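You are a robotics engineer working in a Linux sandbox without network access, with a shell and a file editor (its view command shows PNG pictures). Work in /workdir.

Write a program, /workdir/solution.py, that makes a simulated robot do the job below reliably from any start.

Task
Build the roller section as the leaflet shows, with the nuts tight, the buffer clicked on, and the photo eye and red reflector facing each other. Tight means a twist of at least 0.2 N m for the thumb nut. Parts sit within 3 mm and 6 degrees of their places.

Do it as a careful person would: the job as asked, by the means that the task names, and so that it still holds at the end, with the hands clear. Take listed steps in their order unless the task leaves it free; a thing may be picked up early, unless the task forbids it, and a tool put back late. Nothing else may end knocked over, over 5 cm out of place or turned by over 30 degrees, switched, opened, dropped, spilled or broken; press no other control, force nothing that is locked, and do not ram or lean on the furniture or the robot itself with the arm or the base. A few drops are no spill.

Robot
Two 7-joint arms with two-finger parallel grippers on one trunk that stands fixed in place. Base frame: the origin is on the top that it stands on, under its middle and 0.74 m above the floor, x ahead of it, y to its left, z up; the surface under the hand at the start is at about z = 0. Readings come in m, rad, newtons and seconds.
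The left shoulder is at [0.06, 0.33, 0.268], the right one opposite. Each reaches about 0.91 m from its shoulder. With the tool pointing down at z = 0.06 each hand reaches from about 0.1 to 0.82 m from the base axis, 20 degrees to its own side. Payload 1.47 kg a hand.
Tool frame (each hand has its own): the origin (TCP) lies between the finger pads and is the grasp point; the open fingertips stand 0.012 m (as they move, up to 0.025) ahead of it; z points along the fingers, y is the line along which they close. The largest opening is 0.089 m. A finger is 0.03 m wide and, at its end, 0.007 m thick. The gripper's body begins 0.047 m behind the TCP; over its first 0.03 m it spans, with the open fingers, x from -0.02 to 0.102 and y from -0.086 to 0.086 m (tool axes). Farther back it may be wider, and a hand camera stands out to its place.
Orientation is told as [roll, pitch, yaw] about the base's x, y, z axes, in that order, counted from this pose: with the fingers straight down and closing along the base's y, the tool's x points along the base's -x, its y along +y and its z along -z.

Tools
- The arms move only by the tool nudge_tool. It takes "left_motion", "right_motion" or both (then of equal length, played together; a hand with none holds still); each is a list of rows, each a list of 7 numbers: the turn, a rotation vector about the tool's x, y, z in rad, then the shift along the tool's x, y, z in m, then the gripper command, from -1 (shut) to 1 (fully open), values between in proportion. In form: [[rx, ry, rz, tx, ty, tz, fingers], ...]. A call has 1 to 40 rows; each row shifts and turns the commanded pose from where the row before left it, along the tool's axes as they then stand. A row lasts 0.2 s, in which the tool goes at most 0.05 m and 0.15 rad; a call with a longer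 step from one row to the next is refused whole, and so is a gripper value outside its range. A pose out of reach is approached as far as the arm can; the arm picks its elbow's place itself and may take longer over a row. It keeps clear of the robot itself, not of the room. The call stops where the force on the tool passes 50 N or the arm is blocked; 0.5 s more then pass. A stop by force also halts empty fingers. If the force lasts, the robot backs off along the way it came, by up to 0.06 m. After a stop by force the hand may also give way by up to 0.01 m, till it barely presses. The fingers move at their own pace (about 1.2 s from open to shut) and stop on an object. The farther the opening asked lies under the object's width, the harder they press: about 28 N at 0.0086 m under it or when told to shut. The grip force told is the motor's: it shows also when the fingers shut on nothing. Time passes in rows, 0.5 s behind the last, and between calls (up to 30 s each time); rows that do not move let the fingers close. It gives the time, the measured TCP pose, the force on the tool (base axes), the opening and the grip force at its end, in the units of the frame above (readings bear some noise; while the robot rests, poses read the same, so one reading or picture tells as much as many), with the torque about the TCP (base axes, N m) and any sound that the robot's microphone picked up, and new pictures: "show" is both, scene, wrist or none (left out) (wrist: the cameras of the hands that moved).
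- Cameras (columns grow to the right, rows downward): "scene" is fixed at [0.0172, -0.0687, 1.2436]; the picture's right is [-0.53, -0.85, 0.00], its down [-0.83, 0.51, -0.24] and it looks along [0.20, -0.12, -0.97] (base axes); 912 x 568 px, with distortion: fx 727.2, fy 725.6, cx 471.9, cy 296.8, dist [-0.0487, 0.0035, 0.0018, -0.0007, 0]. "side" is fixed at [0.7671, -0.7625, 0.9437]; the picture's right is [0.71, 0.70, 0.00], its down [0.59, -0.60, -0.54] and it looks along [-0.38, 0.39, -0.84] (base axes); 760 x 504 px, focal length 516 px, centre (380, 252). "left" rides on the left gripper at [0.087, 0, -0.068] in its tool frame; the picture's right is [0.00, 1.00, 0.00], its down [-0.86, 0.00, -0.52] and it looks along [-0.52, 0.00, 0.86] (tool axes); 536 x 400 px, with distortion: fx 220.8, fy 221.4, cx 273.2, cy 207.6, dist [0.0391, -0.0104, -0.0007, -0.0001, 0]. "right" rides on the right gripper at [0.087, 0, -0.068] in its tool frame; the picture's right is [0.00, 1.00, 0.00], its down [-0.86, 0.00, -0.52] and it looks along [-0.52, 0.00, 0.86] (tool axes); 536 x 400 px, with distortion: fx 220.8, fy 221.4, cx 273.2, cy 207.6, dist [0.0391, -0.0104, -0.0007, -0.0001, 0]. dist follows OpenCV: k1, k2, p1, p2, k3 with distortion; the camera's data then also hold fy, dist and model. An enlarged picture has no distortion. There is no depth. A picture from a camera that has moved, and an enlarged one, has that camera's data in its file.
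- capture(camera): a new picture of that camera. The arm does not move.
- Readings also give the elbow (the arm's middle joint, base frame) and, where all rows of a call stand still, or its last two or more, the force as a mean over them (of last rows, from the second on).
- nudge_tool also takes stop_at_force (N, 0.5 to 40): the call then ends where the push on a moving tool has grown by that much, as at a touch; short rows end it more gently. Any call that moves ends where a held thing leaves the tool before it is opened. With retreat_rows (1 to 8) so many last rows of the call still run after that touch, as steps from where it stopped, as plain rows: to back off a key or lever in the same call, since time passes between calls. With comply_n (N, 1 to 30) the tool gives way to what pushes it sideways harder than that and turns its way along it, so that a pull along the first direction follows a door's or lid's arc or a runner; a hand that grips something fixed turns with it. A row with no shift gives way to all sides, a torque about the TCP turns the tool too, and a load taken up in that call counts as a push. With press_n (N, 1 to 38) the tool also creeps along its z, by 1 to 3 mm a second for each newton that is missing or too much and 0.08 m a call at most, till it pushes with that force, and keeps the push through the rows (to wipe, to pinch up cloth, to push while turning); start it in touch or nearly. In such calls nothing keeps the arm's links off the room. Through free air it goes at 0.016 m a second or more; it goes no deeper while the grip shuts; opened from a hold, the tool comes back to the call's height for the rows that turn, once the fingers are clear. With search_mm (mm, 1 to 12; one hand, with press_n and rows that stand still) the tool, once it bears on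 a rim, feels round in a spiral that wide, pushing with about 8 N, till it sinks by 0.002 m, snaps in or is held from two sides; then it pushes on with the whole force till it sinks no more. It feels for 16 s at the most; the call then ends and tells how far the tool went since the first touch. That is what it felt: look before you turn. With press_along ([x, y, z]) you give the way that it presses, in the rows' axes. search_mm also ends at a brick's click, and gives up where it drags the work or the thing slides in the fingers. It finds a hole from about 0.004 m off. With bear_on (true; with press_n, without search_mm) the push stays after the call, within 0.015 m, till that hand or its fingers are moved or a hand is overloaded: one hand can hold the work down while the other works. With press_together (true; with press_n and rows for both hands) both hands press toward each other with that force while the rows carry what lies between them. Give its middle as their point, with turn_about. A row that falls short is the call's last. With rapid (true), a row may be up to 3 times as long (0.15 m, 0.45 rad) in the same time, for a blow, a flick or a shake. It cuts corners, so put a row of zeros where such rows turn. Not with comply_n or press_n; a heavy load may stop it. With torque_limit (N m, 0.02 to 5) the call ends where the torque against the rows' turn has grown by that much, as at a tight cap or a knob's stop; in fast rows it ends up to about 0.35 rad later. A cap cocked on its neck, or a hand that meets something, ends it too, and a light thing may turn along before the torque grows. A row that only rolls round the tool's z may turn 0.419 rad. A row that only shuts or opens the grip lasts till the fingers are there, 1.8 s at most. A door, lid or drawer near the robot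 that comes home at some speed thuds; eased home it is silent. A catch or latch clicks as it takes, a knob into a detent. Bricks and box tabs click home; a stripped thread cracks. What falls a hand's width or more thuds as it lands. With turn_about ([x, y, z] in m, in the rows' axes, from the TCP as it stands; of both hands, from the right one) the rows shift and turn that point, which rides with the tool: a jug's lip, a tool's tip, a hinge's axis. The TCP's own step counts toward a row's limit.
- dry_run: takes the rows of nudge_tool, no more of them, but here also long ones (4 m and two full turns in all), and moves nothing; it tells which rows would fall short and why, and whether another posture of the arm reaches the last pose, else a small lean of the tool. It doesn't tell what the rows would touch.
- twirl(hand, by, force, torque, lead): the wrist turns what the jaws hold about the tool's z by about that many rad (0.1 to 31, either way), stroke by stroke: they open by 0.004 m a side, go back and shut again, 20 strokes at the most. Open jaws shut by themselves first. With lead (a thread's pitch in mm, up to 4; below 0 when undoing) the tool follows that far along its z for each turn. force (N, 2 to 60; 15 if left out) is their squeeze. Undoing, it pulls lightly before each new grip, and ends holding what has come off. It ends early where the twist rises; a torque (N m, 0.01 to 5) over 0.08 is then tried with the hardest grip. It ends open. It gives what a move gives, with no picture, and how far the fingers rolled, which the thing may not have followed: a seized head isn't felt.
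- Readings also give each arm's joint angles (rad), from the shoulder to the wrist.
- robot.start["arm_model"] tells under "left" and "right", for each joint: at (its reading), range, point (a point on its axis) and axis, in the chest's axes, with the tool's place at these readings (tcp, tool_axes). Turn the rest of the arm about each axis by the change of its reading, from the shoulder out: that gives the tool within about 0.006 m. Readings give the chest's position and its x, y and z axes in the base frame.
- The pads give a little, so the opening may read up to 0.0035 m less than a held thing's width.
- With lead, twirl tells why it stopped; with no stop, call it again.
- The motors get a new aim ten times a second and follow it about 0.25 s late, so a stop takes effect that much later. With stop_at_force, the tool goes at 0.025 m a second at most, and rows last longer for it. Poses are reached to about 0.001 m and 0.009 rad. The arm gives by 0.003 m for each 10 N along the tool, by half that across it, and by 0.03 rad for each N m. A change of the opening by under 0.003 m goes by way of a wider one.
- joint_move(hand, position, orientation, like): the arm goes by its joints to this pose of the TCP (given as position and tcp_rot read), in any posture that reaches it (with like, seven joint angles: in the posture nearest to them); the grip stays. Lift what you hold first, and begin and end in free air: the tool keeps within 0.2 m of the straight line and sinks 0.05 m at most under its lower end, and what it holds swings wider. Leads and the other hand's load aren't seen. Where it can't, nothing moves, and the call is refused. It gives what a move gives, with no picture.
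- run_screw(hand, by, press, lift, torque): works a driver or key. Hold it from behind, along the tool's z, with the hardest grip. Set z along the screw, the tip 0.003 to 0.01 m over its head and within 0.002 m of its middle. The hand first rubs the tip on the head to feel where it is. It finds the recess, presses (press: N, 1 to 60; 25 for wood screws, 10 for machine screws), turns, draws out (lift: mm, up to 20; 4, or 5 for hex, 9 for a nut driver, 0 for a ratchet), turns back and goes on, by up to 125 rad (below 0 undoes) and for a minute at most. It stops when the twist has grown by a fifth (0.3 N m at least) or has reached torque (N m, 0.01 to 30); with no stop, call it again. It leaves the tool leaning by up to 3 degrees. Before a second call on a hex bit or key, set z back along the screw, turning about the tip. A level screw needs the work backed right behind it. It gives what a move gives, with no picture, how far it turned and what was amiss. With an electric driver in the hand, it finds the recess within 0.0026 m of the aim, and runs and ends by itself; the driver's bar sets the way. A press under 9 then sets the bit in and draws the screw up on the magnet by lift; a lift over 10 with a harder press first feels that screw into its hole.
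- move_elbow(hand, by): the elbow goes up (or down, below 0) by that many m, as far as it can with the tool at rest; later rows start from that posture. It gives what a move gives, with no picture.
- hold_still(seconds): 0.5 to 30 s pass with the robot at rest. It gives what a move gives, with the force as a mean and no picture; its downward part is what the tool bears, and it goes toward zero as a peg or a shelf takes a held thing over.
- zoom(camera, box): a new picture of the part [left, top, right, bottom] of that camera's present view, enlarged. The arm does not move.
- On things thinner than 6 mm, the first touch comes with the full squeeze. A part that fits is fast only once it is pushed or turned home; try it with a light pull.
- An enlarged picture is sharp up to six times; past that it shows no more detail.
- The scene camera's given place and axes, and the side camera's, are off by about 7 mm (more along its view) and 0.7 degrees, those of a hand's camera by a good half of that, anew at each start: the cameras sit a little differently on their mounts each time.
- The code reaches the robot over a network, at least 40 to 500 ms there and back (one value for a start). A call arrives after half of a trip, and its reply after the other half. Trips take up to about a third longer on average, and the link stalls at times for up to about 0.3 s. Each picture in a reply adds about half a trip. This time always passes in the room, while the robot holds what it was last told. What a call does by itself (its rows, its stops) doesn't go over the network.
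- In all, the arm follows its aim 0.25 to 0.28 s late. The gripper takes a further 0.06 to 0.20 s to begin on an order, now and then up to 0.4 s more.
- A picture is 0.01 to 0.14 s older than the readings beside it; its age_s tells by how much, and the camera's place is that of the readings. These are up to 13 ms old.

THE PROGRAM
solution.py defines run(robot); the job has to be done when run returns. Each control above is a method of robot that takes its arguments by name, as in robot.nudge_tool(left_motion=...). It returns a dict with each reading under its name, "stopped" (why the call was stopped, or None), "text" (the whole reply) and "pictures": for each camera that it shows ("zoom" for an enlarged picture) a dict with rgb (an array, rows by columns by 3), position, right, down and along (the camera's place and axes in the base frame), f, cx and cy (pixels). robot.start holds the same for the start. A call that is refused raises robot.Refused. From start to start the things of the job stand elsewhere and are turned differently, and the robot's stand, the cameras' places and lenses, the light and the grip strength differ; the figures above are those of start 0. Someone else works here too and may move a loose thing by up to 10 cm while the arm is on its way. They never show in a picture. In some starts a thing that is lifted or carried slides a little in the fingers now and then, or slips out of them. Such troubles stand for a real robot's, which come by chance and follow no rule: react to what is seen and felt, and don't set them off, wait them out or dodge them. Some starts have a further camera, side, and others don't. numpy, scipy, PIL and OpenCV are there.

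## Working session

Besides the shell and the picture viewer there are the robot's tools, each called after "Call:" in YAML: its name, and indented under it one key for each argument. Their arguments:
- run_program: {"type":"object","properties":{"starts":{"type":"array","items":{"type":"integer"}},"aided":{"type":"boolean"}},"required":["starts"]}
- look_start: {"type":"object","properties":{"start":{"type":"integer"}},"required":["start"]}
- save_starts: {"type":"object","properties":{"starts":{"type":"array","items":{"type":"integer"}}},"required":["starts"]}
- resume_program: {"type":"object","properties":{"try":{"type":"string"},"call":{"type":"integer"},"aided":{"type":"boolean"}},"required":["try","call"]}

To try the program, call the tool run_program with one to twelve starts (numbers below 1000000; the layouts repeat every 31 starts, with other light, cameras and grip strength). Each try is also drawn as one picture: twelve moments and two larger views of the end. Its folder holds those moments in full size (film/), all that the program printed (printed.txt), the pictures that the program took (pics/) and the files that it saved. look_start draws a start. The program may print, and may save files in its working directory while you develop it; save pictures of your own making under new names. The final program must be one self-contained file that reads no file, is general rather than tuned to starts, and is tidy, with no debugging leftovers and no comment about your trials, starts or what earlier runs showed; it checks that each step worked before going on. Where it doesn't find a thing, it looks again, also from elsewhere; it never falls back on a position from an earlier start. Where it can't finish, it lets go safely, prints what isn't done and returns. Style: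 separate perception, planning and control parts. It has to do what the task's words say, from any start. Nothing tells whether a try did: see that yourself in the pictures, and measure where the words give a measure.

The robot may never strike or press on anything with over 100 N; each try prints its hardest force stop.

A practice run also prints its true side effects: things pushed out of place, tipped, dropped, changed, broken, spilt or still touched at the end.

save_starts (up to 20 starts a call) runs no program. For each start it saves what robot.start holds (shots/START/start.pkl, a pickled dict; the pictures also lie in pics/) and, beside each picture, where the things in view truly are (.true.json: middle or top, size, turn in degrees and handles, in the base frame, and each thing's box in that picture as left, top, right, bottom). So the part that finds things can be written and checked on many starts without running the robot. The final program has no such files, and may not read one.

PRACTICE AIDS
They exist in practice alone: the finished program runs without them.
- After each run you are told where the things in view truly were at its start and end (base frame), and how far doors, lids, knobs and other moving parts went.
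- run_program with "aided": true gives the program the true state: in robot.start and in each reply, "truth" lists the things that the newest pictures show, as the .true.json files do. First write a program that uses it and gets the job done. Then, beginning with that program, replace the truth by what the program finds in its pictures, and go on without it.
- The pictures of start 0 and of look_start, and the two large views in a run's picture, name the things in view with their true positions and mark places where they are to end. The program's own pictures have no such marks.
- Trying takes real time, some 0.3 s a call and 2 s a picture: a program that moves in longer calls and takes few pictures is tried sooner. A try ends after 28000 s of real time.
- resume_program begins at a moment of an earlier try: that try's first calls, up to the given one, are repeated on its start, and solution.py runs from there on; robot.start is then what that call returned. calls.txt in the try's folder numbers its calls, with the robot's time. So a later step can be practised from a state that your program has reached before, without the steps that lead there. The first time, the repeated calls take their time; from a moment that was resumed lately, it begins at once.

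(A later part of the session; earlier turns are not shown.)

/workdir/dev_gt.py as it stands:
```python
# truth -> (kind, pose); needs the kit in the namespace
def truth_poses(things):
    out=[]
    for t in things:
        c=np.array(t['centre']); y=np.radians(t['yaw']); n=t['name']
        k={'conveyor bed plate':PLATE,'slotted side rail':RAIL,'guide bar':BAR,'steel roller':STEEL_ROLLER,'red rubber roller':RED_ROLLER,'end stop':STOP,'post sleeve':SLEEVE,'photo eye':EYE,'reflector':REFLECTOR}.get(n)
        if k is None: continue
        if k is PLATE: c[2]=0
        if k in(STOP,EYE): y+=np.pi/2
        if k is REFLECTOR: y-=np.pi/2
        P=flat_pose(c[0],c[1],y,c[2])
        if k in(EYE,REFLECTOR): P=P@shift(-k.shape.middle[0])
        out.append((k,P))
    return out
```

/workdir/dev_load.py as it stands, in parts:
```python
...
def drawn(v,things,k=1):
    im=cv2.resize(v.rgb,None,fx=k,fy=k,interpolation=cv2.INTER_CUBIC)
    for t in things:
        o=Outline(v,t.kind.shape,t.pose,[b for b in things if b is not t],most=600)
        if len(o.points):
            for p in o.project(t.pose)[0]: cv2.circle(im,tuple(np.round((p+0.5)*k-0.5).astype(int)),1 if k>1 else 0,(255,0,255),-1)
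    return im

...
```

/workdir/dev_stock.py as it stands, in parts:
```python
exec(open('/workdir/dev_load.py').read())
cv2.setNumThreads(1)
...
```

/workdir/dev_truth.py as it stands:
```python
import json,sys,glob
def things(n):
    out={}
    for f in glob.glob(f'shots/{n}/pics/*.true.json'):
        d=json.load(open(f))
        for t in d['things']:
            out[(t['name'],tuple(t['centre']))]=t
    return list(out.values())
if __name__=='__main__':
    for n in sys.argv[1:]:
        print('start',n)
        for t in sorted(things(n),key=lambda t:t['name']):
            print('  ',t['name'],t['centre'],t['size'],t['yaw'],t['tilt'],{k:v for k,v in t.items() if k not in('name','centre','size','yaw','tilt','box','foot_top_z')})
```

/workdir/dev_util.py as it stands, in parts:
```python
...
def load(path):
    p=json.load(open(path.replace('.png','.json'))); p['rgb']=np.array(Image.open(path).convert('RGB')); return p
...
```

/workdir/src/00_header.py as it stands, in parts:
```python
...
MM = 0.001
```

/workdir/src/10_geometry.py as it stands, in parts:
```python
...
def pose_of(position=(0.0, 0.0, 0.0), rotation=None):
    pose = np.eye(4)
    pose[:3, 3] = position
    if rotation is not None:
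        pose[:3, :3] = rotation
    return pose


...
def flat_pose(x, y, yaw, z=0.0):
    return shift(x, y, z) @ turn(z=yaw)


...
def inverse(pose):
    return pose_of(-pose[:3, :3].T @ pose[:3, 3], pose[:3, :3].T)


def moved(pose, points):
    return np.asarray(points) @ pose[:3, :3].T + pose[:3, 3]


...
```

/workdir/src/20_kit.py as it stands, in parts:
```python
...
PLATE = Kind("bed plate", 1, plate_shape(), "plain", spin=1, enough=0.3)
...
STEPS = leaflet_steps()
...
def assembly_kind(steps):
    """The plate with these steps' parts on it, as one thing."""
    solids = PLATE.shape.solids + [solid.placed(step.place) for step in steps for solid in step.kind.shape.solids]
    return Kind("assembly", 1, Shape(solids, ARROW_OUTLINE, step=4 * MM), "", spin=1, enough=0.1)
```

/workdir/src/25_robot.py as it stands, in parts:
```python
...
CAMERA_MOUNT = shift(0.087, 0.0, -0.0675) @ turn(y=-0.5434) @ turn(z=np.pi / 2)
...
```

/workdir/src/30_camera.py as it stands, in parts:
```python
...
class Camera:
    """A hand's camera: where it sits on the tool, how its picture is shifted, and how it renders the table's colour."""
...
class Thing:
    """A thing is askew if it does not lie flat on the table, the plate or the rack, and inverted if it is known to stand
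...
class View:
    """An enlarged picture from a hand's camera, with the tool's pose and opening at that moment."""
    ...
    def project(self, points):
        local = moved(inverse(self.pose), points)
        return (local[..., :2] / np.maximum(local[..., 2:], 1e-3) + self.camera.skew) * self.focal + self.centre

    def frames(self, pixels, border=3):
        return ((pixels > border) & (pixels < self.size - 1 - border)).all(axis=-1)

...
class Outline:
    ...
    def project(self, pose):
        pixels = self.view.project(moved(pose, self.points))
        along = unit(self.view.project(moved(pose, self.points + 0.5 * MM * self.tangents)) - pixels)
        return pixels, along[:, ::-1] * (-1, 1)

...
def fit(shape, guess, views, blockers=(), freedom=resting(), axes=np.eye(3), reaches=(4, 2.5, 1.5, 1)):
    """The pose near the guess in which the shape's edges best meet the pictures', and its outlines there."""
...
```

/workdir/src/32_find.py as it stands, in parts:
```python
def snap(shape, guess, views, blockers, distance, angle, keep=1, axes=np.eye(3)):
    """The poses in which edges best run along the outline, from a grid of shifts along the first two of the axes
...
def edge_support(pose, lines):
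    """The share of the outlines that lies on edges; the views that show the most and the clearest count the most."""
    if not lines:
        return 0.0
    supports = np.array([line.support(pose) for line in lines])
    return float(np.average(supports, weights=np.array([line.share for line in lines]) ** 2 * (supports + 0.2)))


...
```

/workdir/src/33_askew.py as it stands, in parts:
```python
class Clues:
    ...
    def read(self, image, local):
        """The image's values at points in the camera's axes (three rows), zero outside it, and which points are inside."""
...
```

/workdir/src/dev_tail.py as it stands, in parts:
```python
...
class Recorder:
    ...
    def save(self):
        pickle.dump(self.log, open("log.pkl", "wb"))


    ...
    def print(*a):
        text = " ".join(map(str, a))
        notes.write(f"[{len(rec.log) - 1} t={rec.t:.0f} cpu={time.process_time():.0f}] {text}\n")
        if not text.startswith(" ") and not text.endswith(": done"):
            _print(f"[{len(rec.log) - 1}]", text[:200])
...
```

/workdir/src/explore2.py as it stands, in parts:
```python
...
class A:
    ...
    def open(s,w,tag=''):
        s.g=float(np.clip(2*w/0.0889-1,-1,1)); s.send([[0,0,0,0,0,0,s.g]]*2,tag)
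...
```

View /tmp/s.png

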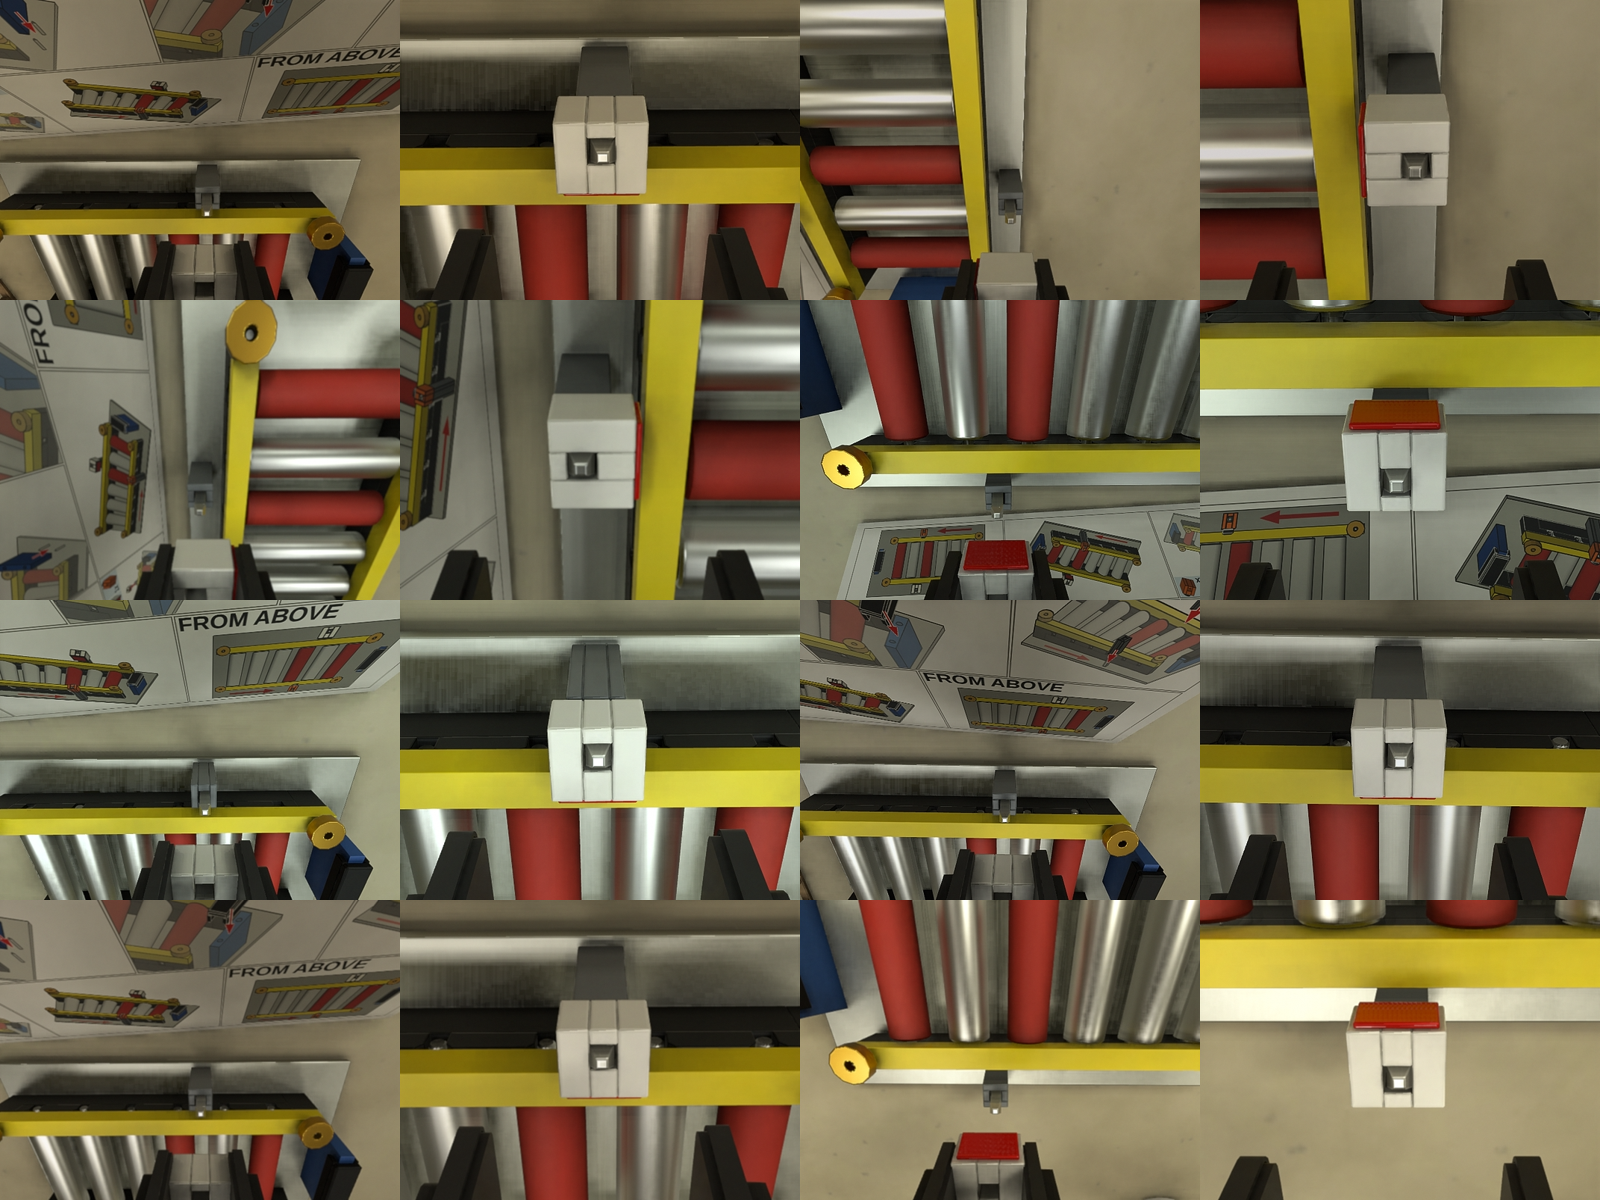

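```bash
cd /workdir; cat src/30_camera.py; ls runs/034_start86/pics | head -8; ls runs/034_start86/pics | wc -l; cat runs/034_start86/pics/$(ls runs/034_start86/pics | grep zoom.json | head -1); nproc
```

```text
# ======================================================================================================================
# Perception: pictures, and how well a shape in a pose explains them
# ======================================================================================================================

BEIGE = np.array([1.03, 1.0, 0.81])
LIKELY, SURE = 0.35, 0.55
BRIGHTEST = 65535


def band(values, low, high, soft):
    return np.clip(np.minimum(values - low, high - values) / soft + 0.5, 0.0, 1.0)


TINTS = {
    "plain": lambda hue, sat, val: band(sat, -1, 0.155, 0.04),
    "steel": lambda hue, sat, val: np.maximum(band(sat, -1, 0.17, 0.04),
                                              band(val, 0, 0.55, 0.2) * band(sat, -1, 0.45, 0.1)),
    "shiny": lambda hue, sat, val: band(sat, -1, 0.19, 0.04) * band(val, 0.5, 9, 0.2),
    "grey": lambda hue, sat, val: band(sat, -1, 0.175, 0.04) * band(val, 0.22, 0.9, 0.12),
    "white": lambda hue, sat, val: band(sat, -1, 0.16, 0.04) * band(val, 0.6, 9, 0.2),
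    "black": lambda hue, sat, val: band(val, -1, 0.55, 0.12) * band(sat, -1, 0.5, 0.1),
    "red": lambda hue, sat, val: band((hue + 60) % 360, 40, 75, 5) * band(sat, 0.4, 2, 0.15),
    "orange": lambda hue, sat, val: band(hue, 15, 35, 5) * band(sat, 0.48, 2, 0.12),
    "wood": lambda hue, sat, val: band(hue, 24, 43, 5) * band(sat, 0.3, 0.6, 0.06),
    "gold": lambda hue, sat, val: band(hue, 36, 72, 5) * band(sat + 0.25 * np.clip(val - 1, 0, 1), 0.48, 2, 0.1),
    "yellow": lambda hue, sat, val: band(hue, 46, 68, 5) * band(sat, 0.42, 2, 0.1),
    "blue": lambda hue, sat, val: band(hue, 190, 245, 15) * band(sat, 0.22, 2, 0.1),
    "table": lambda hue, sat, val: band(hue, 42, 60, 5) * band(sat, 0.165, 0.29, 0.03),
}


@dataclass(eq=False)
class Camera:
    """A hand's camera: where it sits on the tool, how its picture is shifted, and how it renders the table's colour."""
    mount: np.ndarray = field(default_factory=CAMERA_MOUNT.copy)
    skew: np.ndarray = field(default_factory=lambda: np.zeros(2))
    table_colour: np.ndarray = field(default_factory=lambda: 140 * BEIGE)


@dataclass(eq=False)
class Thing:
    """A thing is askew if it does not lie flat on the table, the plate or the rack, and inverted if it is known to stand
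    upside down though it looks the same that way."""
    kind: Kind
    pose: np.ndarray
    score: float = 1.0
    askew: bool = False
    inverted: bool = False

    def resembles(self, thing):
        gaps = [gap(self.pose @ same, thing.pose) for same in self.kind.symmetries]
        return self.kind is thing.kind and any(distance < 5 * MM and angle < 0.3 for distance, angle in gaps)


class View:
    """An enlarged picture from a hand's camera, with the tool's pose and opening at that moment."""

    def __init__(self, picture, camera, tool, opening):
        self.rgb, self.camera, self.tool = picture["rgb"], camera, tool
        self.focal, self.centre = picture["f"], np.array([picture["cx"], picture["cy"]]) - 0.5
        self.fingers = finger_shape(2 * round(opening / MM / 2))
        self.size = np.array(self.rgb.shape[1::-1])
        self._grain = None, None

    @property
    def pose(self):
        return self.tool @ self.camera.mount

    @property
    def eye(self):
        return self.pose[:3, 3]

    def project(self, points):
        local = moved(inverse(self.pose), points)
        return (local[..., :2] / np.maximum(local[..., 2:], 1e-3) + self.camera.skew) * self.focal + self.centre

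    def frames(self, pixels, border=3):
        return ((pixels > border) & (pixels < self.size - 1 - border)).all(axis=-1)

    def pixel_size(self, point):
        return max(moved(inverse(self.pose), point)[2], 0.05) / self.focal

    def sees(self, points, blockers=()):
        """Which points are in the picture and not behind the fingers, the robot's stand or the given things."""
        seen = self.frames(self.project(points))
        if not seen.any():
            return seen
        shapes, poses = zip((self.fingers, self.tool), (STAND, np.eye(4)), *((t.kind.shape, t.pose) for t in blockers))
        poses, eye = np.array(poses), self.eye
        middles = np.einsum("nij,nj->ni", poses[:, :3, :3], [shape.middle for shape in shapes]) + poses[:, :3, 3] - eye
        asides = (middles * middles).sum(axis=1) - (unit(points[seen] - eye) @ middles.T).max(axis=0) ** 2
        for shape, pose, aside in zip(shapes, poses, asides):
            if aside < shape.radius ** 2 and seen.any():
                back = inverse(pose)
                seen[seen] = ~shape.hides(moved(back, points[seen]), moved(back, eye), 0.0)
        return seen

    @cached_property
    def light(self):
        """The picture in proportion to the light, up to BRIGHTEST."""
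        return cv2.GaussianBlur((BRIGHTEST * (np.arange(256) / 255) ** 2.2).astype(np.uint16)[self.rgb], (0, 0), 0.6)

    @cached_property
    def directions(self):
        picture = cv2.GaussianBlur(np.log(self.rgb + np.float32(25)), (0, 0), 0.8)
        dx, dy = (cv2.Sobel(picture, cv2.CV_32F, *order, scale=1 / 8) for order in ((1, 0), (0, 1)))
        steps = np.dstack([(dx * dx - dy * dy).mean(axis=2), 2 * (dx * dy).mean(axis=2)])
        return steps / (np.linalg.norm(steps, axis=2, keepdims=True) + 0.02 ** 2)

    def grain(self, blur):
        """The edges as a field of doubled directions, so that a blurred copy still tells an edge's direction."""
        if self._grain[0] != blur:
            self._grain = blur, cv2.GaussianBlur(self.directions, (0, 0), max(0.8, 0.6 * blur))
        return self._grain[1]

    @cached_property
    def colours(self):
        """Hue in degrees, saturation, and brightness against the table's, with the camera's cast taken out."""
        balanced = cv2.GaussianBlur(self.rgb.astype(np.float32), (0, 0), 1.0) + 1
        balanced *= (BEIGE / self.camera.table_colour).astype(np.float32)
        hue, saturation, value = cv2.split(cv2.cvtColor(balanced, cv2.COLOR_RGB2HSV))
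        table = value[(np.abs(hue - 50) < 20) & (np.abs(saturation - 0.21) < 0.05)]
        value /= np.clip(np.percentile(table, 65) if table.size > 5000 else 1.07, 0.67, 1.65)
        return np.array([hue, saturation, value], np.float16)

    def tint(self, name, points=None):
        """How much each pixel, or the pixel of each of these points, looks like this colour, from 0 to 1."""
        colours = self.colours
        if points is not None:
            columns, rows = np.clip(np.round(self.project(points)), 0, self.size - 1).astype(int).T
            colours = colours[:, rows, columns]
        return TINTS[name](*colours.astype(np.float32))


def sample(image, pixels, border=cv2.BORDER_REPLICATE):
    pixels = np.asarray(pixels, np.float32)
    return cv2.remap(image, pixels.reshape(len(pixels), -1, 2), None, cv2.INTER_LINEAR, borderMode=border).reshape(
        pixels.shape[:-1] + image.shape[2:])


def doubled(normals):
    """Directions in a picture with their angles doubled, so that opposite ones are the same."""
    return np.stack([normals[..., 0] ** 2 - normals[..., 1] ** 2, 2 * normals.prod(axis=-1)], axis=-1)


def balance(camera, views):
    """Takes the yellowest of the common colours in front of the robot as the table's. Its rivals are grey or white."""
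    spots = np.array(list(itertools.product(np.arange(0.1, 0.55, 0.01), np.arange(-0.45, 0.45, 0.01), [0.0])))
    colours = np.vstack([sample(cv2.blur(view.rgb, (5, 5)), pixels[view.frames(pixels)]) for view in views
                         for pixels in [view.project(spots)] if view.frames(pixels).any()]) + 1.0
    colours = colours[colours[:, 1] > 0.6 * np.median(colours[:, 1])]
    ratios = np.log(colours / colours[:, 1:2])

    def likeness(ratio):
        return np.exp(-0.5 * ((ratios - ratio) ** 2).sum(axis=1) / 0.03 ** 2)

    candidates = ratios[::max(1, len(ratios) // 300)]
    commonness = np.array([likeness(ratio).sum() for ratio in candidates])
    mode = min(candidates[commonness > 0.5 * commonness.max()], key=lambda ratio: ratio[2])
    for _ in range(6):
        mode = np.average(ratios, axis=0, weights=likeness(mode))
    camera.table_colour = np.exp(mode) * np.percentile(colours[likeness(mode) > 0.5, 1], 65)


class Outline:
    """The edge points of a shape that one view should show, and where the picture has edges near them."""

    def __init__(self, view, shape, pose, blockers, most):
        self.view = view
        eye = moved(inverse(pose), view.eye)
        sight = eye - shape.edge_points
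        first, second = (shape.first * sight).sum(axis=1) > 0, (shape.second * sight).sum(axis=1) > 0
        chosen = np.flatnonzero((first ^ second) | (first & second & shape.sharp))
        chosen = chosen[::max(1, int(view.frames(view.project(moved(pose, shape.edge_points[chosen]))).sum()) // most)]
        chosen = chosen[~shape.hides(shape.edge_points[chosen], eye, -0.2 * MM)]
        weights = np.where((first ^ second)[chosen], 1.0, 0.5) * shape.edge_weights[chosen]
        seen = view.sees(moved(pose, shape.edge_points[chosen]), blockers)
        self.share = weights[seen].sum() / max(weights.sum(), 1.0)
        self.points, self.tangents = shape.edge_points[chosen[seen]], shape.tangents[chosen[seen]]
        self.weights = weights[seen]

    def project(self, pose):
        pixels = self.view.project(moved(pose, self.points))
        along = unit(self.view.project(moved(pose, self.points + 0.5 * MM * self.tangents)) - pixels)
        return pixels, along[:, ::-1] * (-1, 1)

    def match(self, pose, reach):
        """Looks across each edge, within this distance, for the nearest clear step in the picture."""
        pixels, self.normals = self.project(pose)
        self.pixel = self.view.pixel_size(moved(pose, self.points.mean(axis=0)))
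        self.reach = float(np.clip(reach / self.pixel, 2.0, 16.0))
        offsets = np.arange(-np.ceil(self.reach) - 1.5, np.ceil(self.reach) + 1.6, 0.5)
        line = pixels[:, None] + offsets[:, None] * self.normals[:, None]
        sideways = (self.normals[:, ::-1] * (1, -1))[:, None]
        profile = sum(sample(self.view.light, line + side * sideways) / BRIGHTEST for side in (-1.2, 0, 1.2)) / 3
        step = np.sqrt(((profile[:, 4:] - profile[:, :-4]) ** 2).mean(axis=2))
        contrast = step / ((profile[:, 4:] + profile[:, :-4]).mean(axis=2) / 2 + 0.02)
        offsets = offsets[2:-2]
        peaks = (step[:, 1:-1] >= step[:, :-2]) & (step[:, 1:-1] > step[:, 2:])
        clear = peaks * (contrast ** 2 / (contrast ** 2 + 0.12 ** 2))[:, 1:-1]
        best = (clear * np.exp(-(offsets[1:-1] / self.reach) ** 2)).argmax(axis=1)
        rows = np.arange(len(pixels))
        before, at, after = (step[rows, best + k] for k in range(3))
        found = offsets[best + 1] + np.clip(0.25 * (before - after) / np.minimum(before - 2 * at + after, -1e-9), -0.5, 0.5)
        self.targets = (pixels * self.normals).sum(axis=1) + found
        directions = unit(sample(self.view.directions, pixels + found[:, None] * self.normals))
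        aligned = (directions * doubled(self.normals)).sum(axis=1)
        self.clear = clear[rows, best] * np.clip(0.2 + 1.2 * aligned, 0.0, 1.0)

    def equations(self, pose):
        """The misses in pixels, their weights, and their slopes along shifts of the points in the camera's frame."""
        local = moved(inverse(self.view.pose) @ pose, self.points)
        misses = (self.view.project(moved(pose, self.points)) * self.normals).sum(axis=1) - self.targets
        depth = np.maximum(local[:, 2:], 1e-3)
        inward = -(self.normals * local[:, :2] / depth).sum(axis=1)
        slopes = np.column_stack([self.normals, inward]) * self.view.focal / depth
        noise = max(0.5, 0.3 * MM / self.pixel, self.reach / 4)
        weights = self.weights * self.clear / (noise ** 2 + misses ** 2) / max(1.0, len(misses) / 40) ** 0.5
        return misses, weights, slopes, local

    def pose_slopes(self, pose, slopes, axes):
        """The slopes along the thing's shifts and turns about these axes through its origin."""
        slopes = slopes @ self.view.pose[:3, :3].T @ axes
        return np.column_stack([slopes, np.cross(self.points @ pose[:3, :3].T @ axes, slopes)])

    def support(self, pose):
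        """The share of the outline that lies on edges of the picture."""
        self.match(pose, 1.2 * MM)
        misses = self.equations(pose)[0]
        near = np.exp(-0.5 * (misses / max(0.9, 0.6 * MM / self.pixel)) ** 2)
        return float(np.average(self.clear * near, weights=self.weights))


def outlines(shape, pose, views, blockers, most=3, points=260):
    """The outlines in those views that show the most of the shape."""
    corners = moved(pose, shape.face_points[::max(1, len(shape.face_points) // 40)])
    framed = sorted(views, key=lambda view: -view.frames(view.project(corners)).mean())
    found = [Outline(view, shape, pose, blockers, points) for view in framed[:most]
             if view.frames(view.project(corners)).any()]
    return [outline for outline in found if len(outline.points) >= 10 and outline.share > 0.08]


def nudged(pose, values, axes):
    return pose_of(pose[:3, 3] + axes @ values[:3], turn(*axes @ values[3:])[:3, :3] @ pose[:3, :3])


def resting(distance=10 * MM, angle=0.3):
    """How freely a thing that stands on something level may differ from a guess: three shifts and three turns."""
    return np.array([distance, distance, 1e-6, 1e-6, 1e-6, angle])


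def fit(shape, guess, views, blockers=(), freedom=resting(), axes=np.eye(3), reaches=(4, 2.5, 1.5, 1)):
    """The pose near the guess in which the shape's edges best meet the pictures', and its outlines there."""
    values, pose, lines = np.zeros(6), guess, []
    for index, reach in enumerate(reaches):
        if index % 2 == 0:
            lines = outlines(shape, pose, views, blockers)
        for line in lines:
            line.match(pose, reach * MM)
        for _ in range(2):
            matrix, vector = np.eye(6), -values / freedom
            for line in lines:
                misses, weights, slopes, _ = line.equations(pose)
                slopes = line.pose_slopes(pose, slopes, axes) * freedom
                matrix, vector = matrix + slopes.T @ (slopes * weights[:, None]), vector - slopes.T @ (weights * misses)
            values = values + np.linalg.solve(matrix, vector) * freedom
            pose = nudged(guess, values, axes)
    return pose, lines


000_left.json
000_left.png
000_right.json
000_right.png
000_scene.json
000_scene.png
000_side.json
000_side.png
300
{"position": [0.3971, 0.8096, 0.4279], "right": [0.8163, -0.5777, 0.0024], "down": [-0.4953, -0.6978, 0.5175], "along": [-0.2973, -0.4236, -0.8557], "f": 400.6, "cx": 276.9, "cy": 365.7, "age_s": 0.029}2
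```

```bash
cd /workdir; cat src/34_scene.py; grep -n "^def \|^class " src/32_find.py src/33_askew.py
```

```text
class Scene:
    """What is known to stand on the table. Parts that are built in are kept by their places on the plate; bumps are
    poses in which a part could not be laid down because something was under it."""

    def __init__(self, plate, views):
        self.plate, self.built, self.loose, self.bumps = plate, [], [], []
        self.table = find_table(views)
        self.leaflet = find_leaflet(views, plate, self.table)

    @property
    def assembly(self):
        return [self.plate] + [Thing(step.kind, self.plate.pose @ step.place) for step in self.built]

    @property
    def things(self):
        return self.assembly + ([self.leaflet] if self.leaflet else []) + self.loose

    def without(self, thing):
        return [each for each in self.things if each is not thing]

    def loose_of(self, kind):
        return [thing for thing in self.loose if thing.kind is kind]

    def lacking(self, kind):
        return kind.count - sum(thing.kind is kind for thing in self.things)

    def add_parts(self, views, kinds):
        """Looks in these views for the upright parts of these kinds that are not yet known."""
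        for kind in kinds:
            if self.lacking(kind) > 0:
                self.loose += find_parts(kind, views, self.things, self.lacking(kind), self.table)

    def take_stock(self, views):
        """Finds all loose things. The rollers hide the rack, and the rack tells how high they lie, so they come twice."""
        self.add_parts(views, (RAIL, BAR, *ROLLERS))
        self.loose += find_rack(views, self.things, self.table)
        rollers = [thing for thing in self.loose if thing.kind in ROLLERS]
        for roller in rollers:
            again = grounded(roller.kind, spot_under(roller.pose), np.eye(4), views, self.without(roller), 8 * MM, 0.03)
            roller.pose, roller.score = again.pose, again.score
        self.loose = [thing for thing in self.loose if thing not in rollers or thing.score > SURE]
        self.add_parts(views, PARTS)

    def follow(self, thing, views):
        """A loose thing as these views show it near its known pose, or None if too little of it is in view."""
        others = self.without(thing)
        views = [line.view for line in outlines(thing.kind.shape, thing.pose, views, others, 2) if line.share > 0.6]
        if not views:
            return None
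        now = judged(thing.kind, *fit(thing.kind.shape, thing.pose, views, others, resting(4 * MM, 0.1)), others)
        if now.score < SURE:
            now = surest([now, refined(thing.kind, thing.pose, views, others, 12 * MM, 0.15)])
        return best_of_lookalikes(now, views, others) if thing.kind in (EYE, REFLECTOR) and not thing.askew else now

    def refresh(self, views):
        """Brings the loose things in these views up to date, and returns those that have gone from their places."""
        gone = []
        for thing in self.loose:
            now = self.follow(thing, views)
            if now and now.score > 0.42 and not (thing.askew and now.score < 0.8 * thing.score):
                thing.pose, thing.score = now.pose, now.score
            elif now and now.score < 0.25 and thing.kind is not RACK:
                gone.append(thing)
        return gone

    def confirm(self, thing, high, close):
        """Whether a high view and a close one, which may show only a piece of a loose thing, have it in its known pose."""
        others = self.without(thing)
        if slid_along(thing, [high, close], others) is not None:
            print("  slid", thing.kind.name)
            return False
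        pose, lines = fit(thing.kind.shape, thing.pose, [close], others, resting(2 * MM, 0.03), reaches=(2.5, 1.5, 1))
        print("  near", thing.kind.name, round(edge_support(pose, lines) / thing.kind.clarity, 2), [round(l.share, 2) for l in lines], np.round((pose - thing.pose)[:2, 3] / MM, 1))
        if edge_support(pose, lines) < 0.45 * thing.kind.clarity or gap(pose, thing.pose)[0] > 4 * MM:
            return False
        thing.pose = between(thing.pose, pose, 0.5)
        return True

    def refresh_plate(self, views, also=(), far=False):
        """Follows shifts of the plate. It is recognised by all that is built on it, and then measured by its own edges,
        since the parts have some play. Tells whether it was recognised."""
        kind, before, others = assembly_kind(tuple(self.built)), self.plate.pose, self.loose + list(also)
        now = judged(kind, *fit(kind.shape, before, views, others, resting(3 * MM, 0.015)), others)
        if now.score < SURE:
            guesses = [before, *(snap(kind.shape, before, views, others, 0.11, 0.6, 5) if far else ())]
            now = surest([now] + [refined(kind, guess, views, others, 20 * MM, 0.1) for guess in guesses])
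        if now.score < 0.42:
            return False
        others += [Thing(step.kind, now.pose @ step.place) for step in self.built]
        pose, lines = fit(PLATE.shape, now.pose, views, others, resting(3 * MM, 0.015), reaches=(2.5, 1.5, 1, 1))
        if sum(line.share for line in lines) < 0.12 or edge_support(pose, lines) < 0.45:
            pose = now.pose
        print("  plate", round(now.score, 2), np.round((pose - before)[:2, 3] / MM, 1))
        self.plate.pose = between(before, pose, 0.6) if gap(before, pose)[0] < 2.5 * MM else pose
        return True

    def is_at(self, step, pose):
        """Whether a part in this pose is at a step's place; a nut may still be up on its thread."""
        error = min((inverse(self.plate.pose @ step.place) @ pose @ same for same in step.kind.symmetries),
                    key=lambda error: -np.trace(error))
        angles = rotation_vector(error) * (step.kind not in ROLLERS, 1, step.kind is not NUT)
        return (np.linalg.norm(error[:2, 3]) < 5 * MM and abs(error[2, 3]) < 3.5 * MM + THREAD_LENGTH * (step.kind is NUT)
                and np.linalg.norm(angles[:2]) < 0.25 and abs(angles[2]) < 0.09)

    def shows_built(self, step, views):
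        """Whether these views show a built-in part at its place."""
        place = self.plate.pose @ step.place
        others = [thing for thing in self.things if not np.array_equal(thing.pose, place)]
        freedom = np.array([4 * MM, 4 * MM, 2 * MM, 0.02, 0.02, 0.1])
        guesses = [shift(z=THREAD_LENGTH) @ place, place] if step.kind is NUT else [place]
        found = surest(judged(step.kind, *fit(step.kind.shape, guess, views, others, freedom), others) for guess in guesses)
        print("  verify", round(found.score, 2), np.round((inverse(self.plate.pose) @ (found.pose - place))[:3, 3] / MM, 1), round(np.degrees(wrapped(yaw_of(found.pose) - yaw_of(place))), 1))
        return (found.score > 0.5 and self.is_at(step, found.pose)
                and not (step.kind is RAIL and turned_over(found, views, others)))


def slip_in_hand(kind, guess, view):
    """How a gripped part has slid along the pads (in the tool's axes) and turned between them, as far as a view tells.

    The camera sees a nut only well enough to tell the sum of its two slides, and a bar has no marks along it."""
    axes = view.tool[:3, [2, 0, 1]]
    freedom = np.array([4 * MM, 4 * MM, 1.5 * MM, 0.02, 0.02, 0.1])
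    best = judged(kind, *fit(kind.shape, guess, [view], (), freedom, axes, (2.5, 1.5, 1, 1)), ())
    for pose in snap(kind.shape, guess, [view], (), 14 * MM, 0.45, 2, axes):
        slid = judged(kind, *fit(kind.shape, pose, [view], (), freedom, axes, (1.5, 1, 1)), ())
        best = slid if slid.score > 1.1 * best.score else best
    across, _, forward = view.tool[:3, :3].T @ (best.pose - guess)[:3, 3]
    pitch = rotation_vector(best.pose @ inverse(guess)) @ view.tool[:3, 1]
    print("  in hand", kind.name, round(best.score, 2), round(across / MM, 1), round(forward / MM, 1), round(np.degrees(pitch), 1))
    if kind is NUT:
        across, forward = min(across + forward, 0.0), max(across + forward, 0.0)
    least = (np.inf if kind is BAR else 3.5 * MM, 2.2 * MM, 0.07 if kind in ROLLERS else 3 * MM / kind.shape.radius)
    slip = np.array([across, forward, pitch])
    return slip * (np.abs(slip) > least) * (best.score > 0.3)
src/32_find.py:1:def snap(shape, guess, views, blockers, distance, angle, keep=1, axes=np.eye(3)):
src/32_find.py:27:def colour_support(shape, pose, views, blockers):
src/32_find.py:46:def edge_support(pose, lines):
src/32_find.py:54:def judged(kind, pose, lines, blockers):
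src/32_find.py:61:def surest(things):
src/32_find.py:65:def refined(kind, guess, views, blockers, distance=6 * MM, angle=0.06, keep=1):
src/32_find.py:71:class Map:
src/32_find.py:154:def cover(image, view, solids, pose, value):
src/32_find.py:162:def unexplained(view, things):
src/32_find.py:170:def laid(kind, attitude, level=0.0):
src/32_find.py:175:def ground_levels(kind, position, known):
src/32_find.py:188:def grounded(kind, seed, attitude, views, known, distance, angle, keep=1):
src/32_find.py:195:def colour_gains(thing, rivals, views, blockers):
src/32_find.py:212:def slid_along(thing, views, blockers, distance=25 * MM):
src/32_find.py:222:def best_of_lookalikes(thing, views, blockers):
src/32_find.py:242:def spot_under(pose):
src/32_find.py:246:def find_parts(kind, views, known, count, area, attitudes=(np.eye(4),)):
src/32_find.py:276:def distinct(things):
src/32_find.py:285:def overlap(first, second):
src/32_find.py:294:def find_rack(views, known, area):
src/32_find.py:304:def find_plate(views):
src/32_find.py:319:def find_table(views):
src/32_find.py:337:def find_leaflet(views, plate, table):
src/32_find.py:351:def calibrate(things, views, loose=False):
src/33_askew.py:3:class Clues:
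src/33_askew.py:35:def turned(turns, points):
src/33_askew.py:41:class Swarm:
src/33_askew.py:143:def nearest_rest(thing):
src/33_askew.py:150:def settled(thing, views, known):
src/33_askew.py:161:def turned_over(thing, views, known):
src/33_askew.py:171:def find_anyhow(kind, views, known, area, guesses=()):
```

```bash
cd /workdir; cat > dev_rollers.py <<'E'
exec(open('/workdir/dev_load.py').read())
cv2.setNumThreads(1)
def run(name,px,py,yaw):
    P=sorted(glob.glob(f'/workdir/runs/{name}/pics/*_zoom.png'),key=lambda f:int(os.path.basename(f).split('_')[0]))
    plate=flat_pose(px*MM,py*MM,np.radians(yaw)); res={k:[] for k in range(8)}
    for f in P[len(P)//3:]:
        p=json.load(open(f[:-3]+'json')); p['rgb']=np.array(Image.open(f).convert('RGB'))
        R=Rotation.from_matrix(np.column_stack([p['right'],p['down'],p['along']])).as_matrix()
        v=View(p,Camera(),pose_of(p['position'],R)@inverse(CAMERA_MOUNT),0.04)
        if not v.frames(v.project(moved(plate,[[-0.08,0,0.04],[0.03,0,0.04]]))).any(): continue
        best=None
        for n in (8,10):
            kind=assembly_kind(STEPS[:n])
            pose,lines=fit(kind.shape,plate,[v],(),np.array([4*MM,4*MM,3*MM,.012,.012,.015]),reaches=(6,4,2.5,1.5,1,1))
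            s=edge_support(pose,lines) if lines else 0
            if best is None or s>best[0]: best=s,pose,n
        s,pose,n=best
        if s<0.5: continue
        parts=[Thing(st.kind,pose@st.place) for st in STEPS[:n]]
        pose,lines=fit(PLATE.shape,pose,[v],parts,np.array([2*MM,2*MM,1*MM,.004,.004,.008]),reaches=(2,1.5,1,1))
        if not lines or lines[0].share<0.2 or edge_support(pose,lines)<0.6: continue
        parts=[Thing(st.kind,pose@st.place) for st in STEPS[:n]]
        for k in range(2,8):
            t=parts[k]; q,l=fit(t.kind.shape,t.pose,[v],[o for o in parts if o is not t],np.array([3*MM,3*MM,1e-6,1e-6,1e-6,0.01]),pose[:3,:3],reaches=(3.5,2.5,1.5,1))
            if l and l[0].share>0.7 and edge_support(q,l)>0.5: res[k].append((pose[:3,:3].T@(q-t.pose)[:3,3])[:2]/MM)
    print(name)
    for k in range(2,8):
        a=np.array(res[k])
        if len(a): print(' slot',k-1,len(a),'median',np.median(a,axis=0),'quartiles v',np.percentile(a[:,1],[25,75]),'dist %.1f'%np.linalg.norm(np.median(a,axis=0)))
a=sys.argv
run(a[1],*map(float,a[2:5]))
E
(time ./py dev_rollers.py 034_start86 439.6 11.7 90) 2>&1 & ./py dev_rollers.py 032_start73 446 -26 -89 > /tmp/o73.txt 2>&1; wait; cat /tmp/o73.txt
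```

```text
034_start86
 slot 3 2 median [-0.85  0.23] quartiles v [0.05 0.42] dist 0.9
 slot 4 6 median [-0.92  0.49] quartiles v [-0.02  0.7 ] dist 1.0
 slot 5 2 median [-1.42  1.31] quartiles v [1.26 1.37] dist 1.9
 slot 6 4 median [-0.66 -0.56] quartiles v [-0.94 -0.03] dist 0.9

real	0m9.174s
user	0m7.439s
sys	0m1.025s
032_start73
 slot 3 1 median [-1.86 -0.31] quartiles v [-0.31 -0.31] dist 1.9
 slot 4 3 median [-0.75 -1.61] quartiles v [-1.74 -1.4 ] dist 1.8
 slot 5 1 median [-0.19 -0.08] quartiles v [-0.08 -0.08] dist 0.2
 slot 6 3 median [-0.49  0.98] quartiles v [0.79 1.53] dist 1.1
```

```bash
cd /workdir; cat > /tmp/sheet.py <<'E'
import glob,sys,os,json
import numpy as np
from PIL import Image,ImageDraw
P=sorted(glob.glob('/workdir/runs/034_start86/pics/*_zoom.png'),key=lambda f:int(os.path.basename(f).split('_')[0]))
out=[]
for f in P[12:]:
    p=json.load(open(f[:-3]+'json')); im=Image.open(f)
    ok=True
    for X in ([0.375,-0.075,0.04],[0.5,-0.075,0.04]):
        d=np.array(X)-p['position']; z=d@p['along']; u=d@p['right']/z*p['f']+p['cx']; v=d@p['down']/z*p['f']+p['cy']
        ok&=z>0 and 0<u<im.width and 0<v<im.height
    if ok: out.append(f)
out=out[:30]
W,H=268,200
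S=Image.new('RGB',(6*W,5*H))
for k,f in enumerate(out):
    im=Image.open(f).convert('RGB'); sz=im.size; im=im.resize((W,H)); ImageDraw.Draw(im).text((2,2),os.path.basename(f)+str(sz),fill=(0,255,255)); S.paste(im,((k%6)*W,(k//6)*H))
S.save('/tmp/s.png'); print(len(out))
E
./py /tmp/sheet.py
```

```text
30
```

View /tmp/s.png

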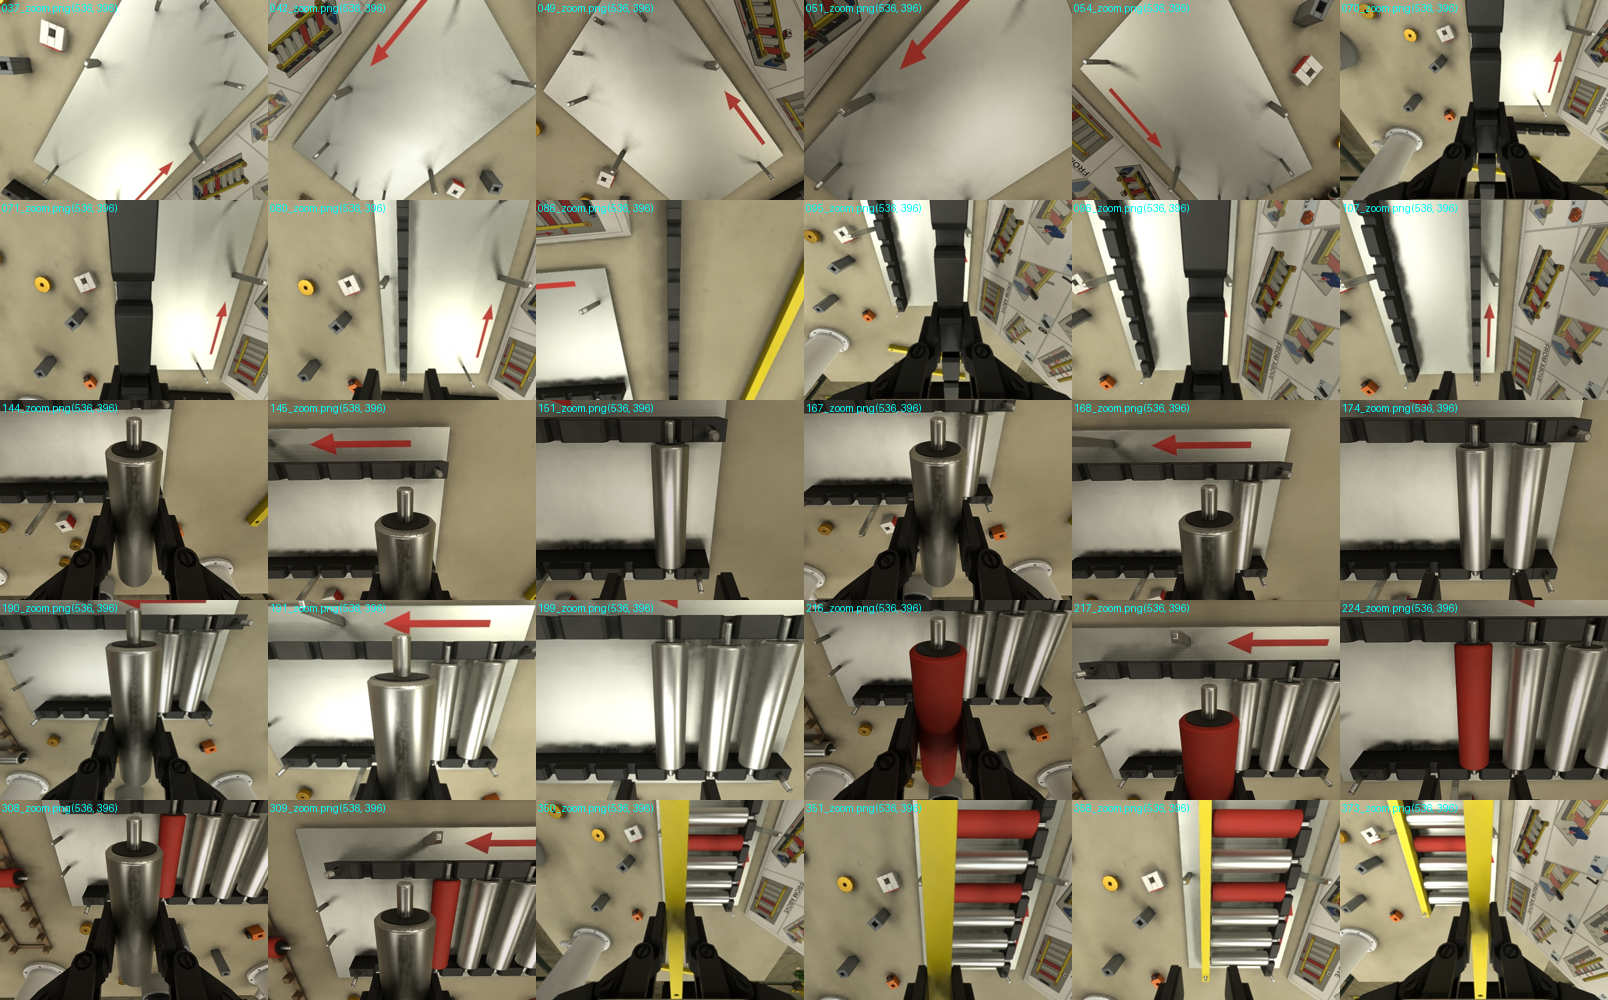

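```bash
cd /workdir; cat > /tmp/r86.py <<'E'
exec(open('/workdir/dev_load.py').read())
plate=flat_pose(439.6*MM,11.7*MM,np.radians(90)); ims=[]
for n,built in ((174,4),(199,5),(224,6),(309,6),(351,8),(358,9),(373,9)):
    f=f'/workdir/runs/034_start86/pics/{n}_zoom.png'
    p=json.load(open(f[:-3]+'json')); p['rgb']=np.array(Image.open(f).convert('RGB'))
    R=Rotation.from_matrix(np.column_stack([p['right'],p['down'],p['along']])).as_matrix()
    v=View(p,Camera(),pose_of(p['position'],R)@inverse(CAMERA_MOUNT),0.045)
    kind=assembly_kind(STEPS[:built])
    g=snap(kind.shape,plate,[v],(),0.012,0.03,1)[0]
    pose,lines=fit(kind.shape,g,[v],(),np.array([4*MM,4*MM,4*MM,.012,.012,.015]),reaches=(4,2.5,1.5,1,1,1))
    s=edge_support(pose,lines); parts=[Thing(st.kind,pose@st.place) for st in STEPS[:built]]; out=[]
    p2,l2=fit(PLATE.shape,pose,[v],parts,np.array([2*MM,2*MM,1e-6,1e-6,1e-6,.008]),reaches=(2,1.5,1,1))
    for k in range(min(built,8)):
        t=parts[k]; q,l=fit(t.kind.shape,t.pose,[v],[o for o in parts if o is not t],np.array([3*MM,3*MM,1e-6,1e-6,1e-6,0.01]),pose[:3,:3],reaches=(3.5,2.5,1.5,1))
        d=(inverse(p2)@q)[:3,3]-STEPS[k].place[:3,3]; t.pose=q
        out.append('%s(%.1f,%.1f|%.2f)'%('R' if k<2 else k-1,d[0]/MM,d[1]/MM,edge_support(q,l) if l else 0))
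    print(n,'%.2f plate %.2f/%.2f'%(s,edge_support(p2,l2),l2[0].share if l2 else 0),*out)
    ims.append(drawn(v,[Thing(PLATE,p2)]+parts,1))
Image.fromarray(np.vstack([np.hstack(ims[:3]),np.hstack(ims[4:7])])).save('/tmp/s.png')
E
./py /tmp/r86.py
```

```text
174 0.66 plate 0.49/0.20 R(-0.4,0.6|0.65) R(-0.2,0.3|0.79) 1(-0.9,-0.1|0.74) 2(-0.4,1.7|0.78)
199 0.65 plate 0.70/0.18 R(-2.1,1.0|0.71) R(-2.4,0.6|0.82) 1(-2.1,0.1|0.62) 2(-2.5,2.3|0.58) 3(-1.8,0.9|0.78)
224 0.63 plate 0.58/0.15 R(-0.3,1.0|0.66) R(-1.0,0.7|0.76) 1(0.3,0.4|0.59) 2(-0.8,0.6|0.42) 3(-0.5,1.0|0.72) 4(-0.1,0.1|0.85)
309 0.45 plate 0.67/0.59 R(0.1,2.6|0.39) R(-0.7,-0.6|0.61) 1(0.3,0.2|0.55) 2(0.6,-0.8|0.41) 3(-2.1,0.3|0.52) 4(-0.6,-0.5|0.54)
351 0.39 plate 0.60/0.50 R(-0.4,-0.3|0.01) R(-1.3,-0.9|0.67) 1(-1.0,-0.1|0.39) 2(-1.4,2.7|0.47) 3(-0.7,0.5|0.33) 4(-0.6,-0.2|0.55) 5(-1.3,2.0|0.35) 6(-0.7,0.3|0.59)
358 0.58 plate 0.73/0.49 R(-0.8,0.0|0.00) R(-1.2,-1.4|0.65) 1(-1.1,0.2|0.61) 2(-1.4,1.9|0.68) 3(-0.9,1.3|0.54) 4(-0.8,1.2|0.75) 5(-1.2,1.9|0.61) 6(-0.7,1.3|0.73)
373 0.46 plate 0.63/0.47 R(-1.0,-0.0|0.00) R(-1.4,-1.0|0.02) 1(-1.2,-1.0|0.36) 2(-1.5,0.9|0.34) 3(-1.3,-0.6|0.30) 4(-0.8,-1.2|0.58) 5(-1.3,0.9|0.34) 6(-1.1,-0.2|0.00)
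```

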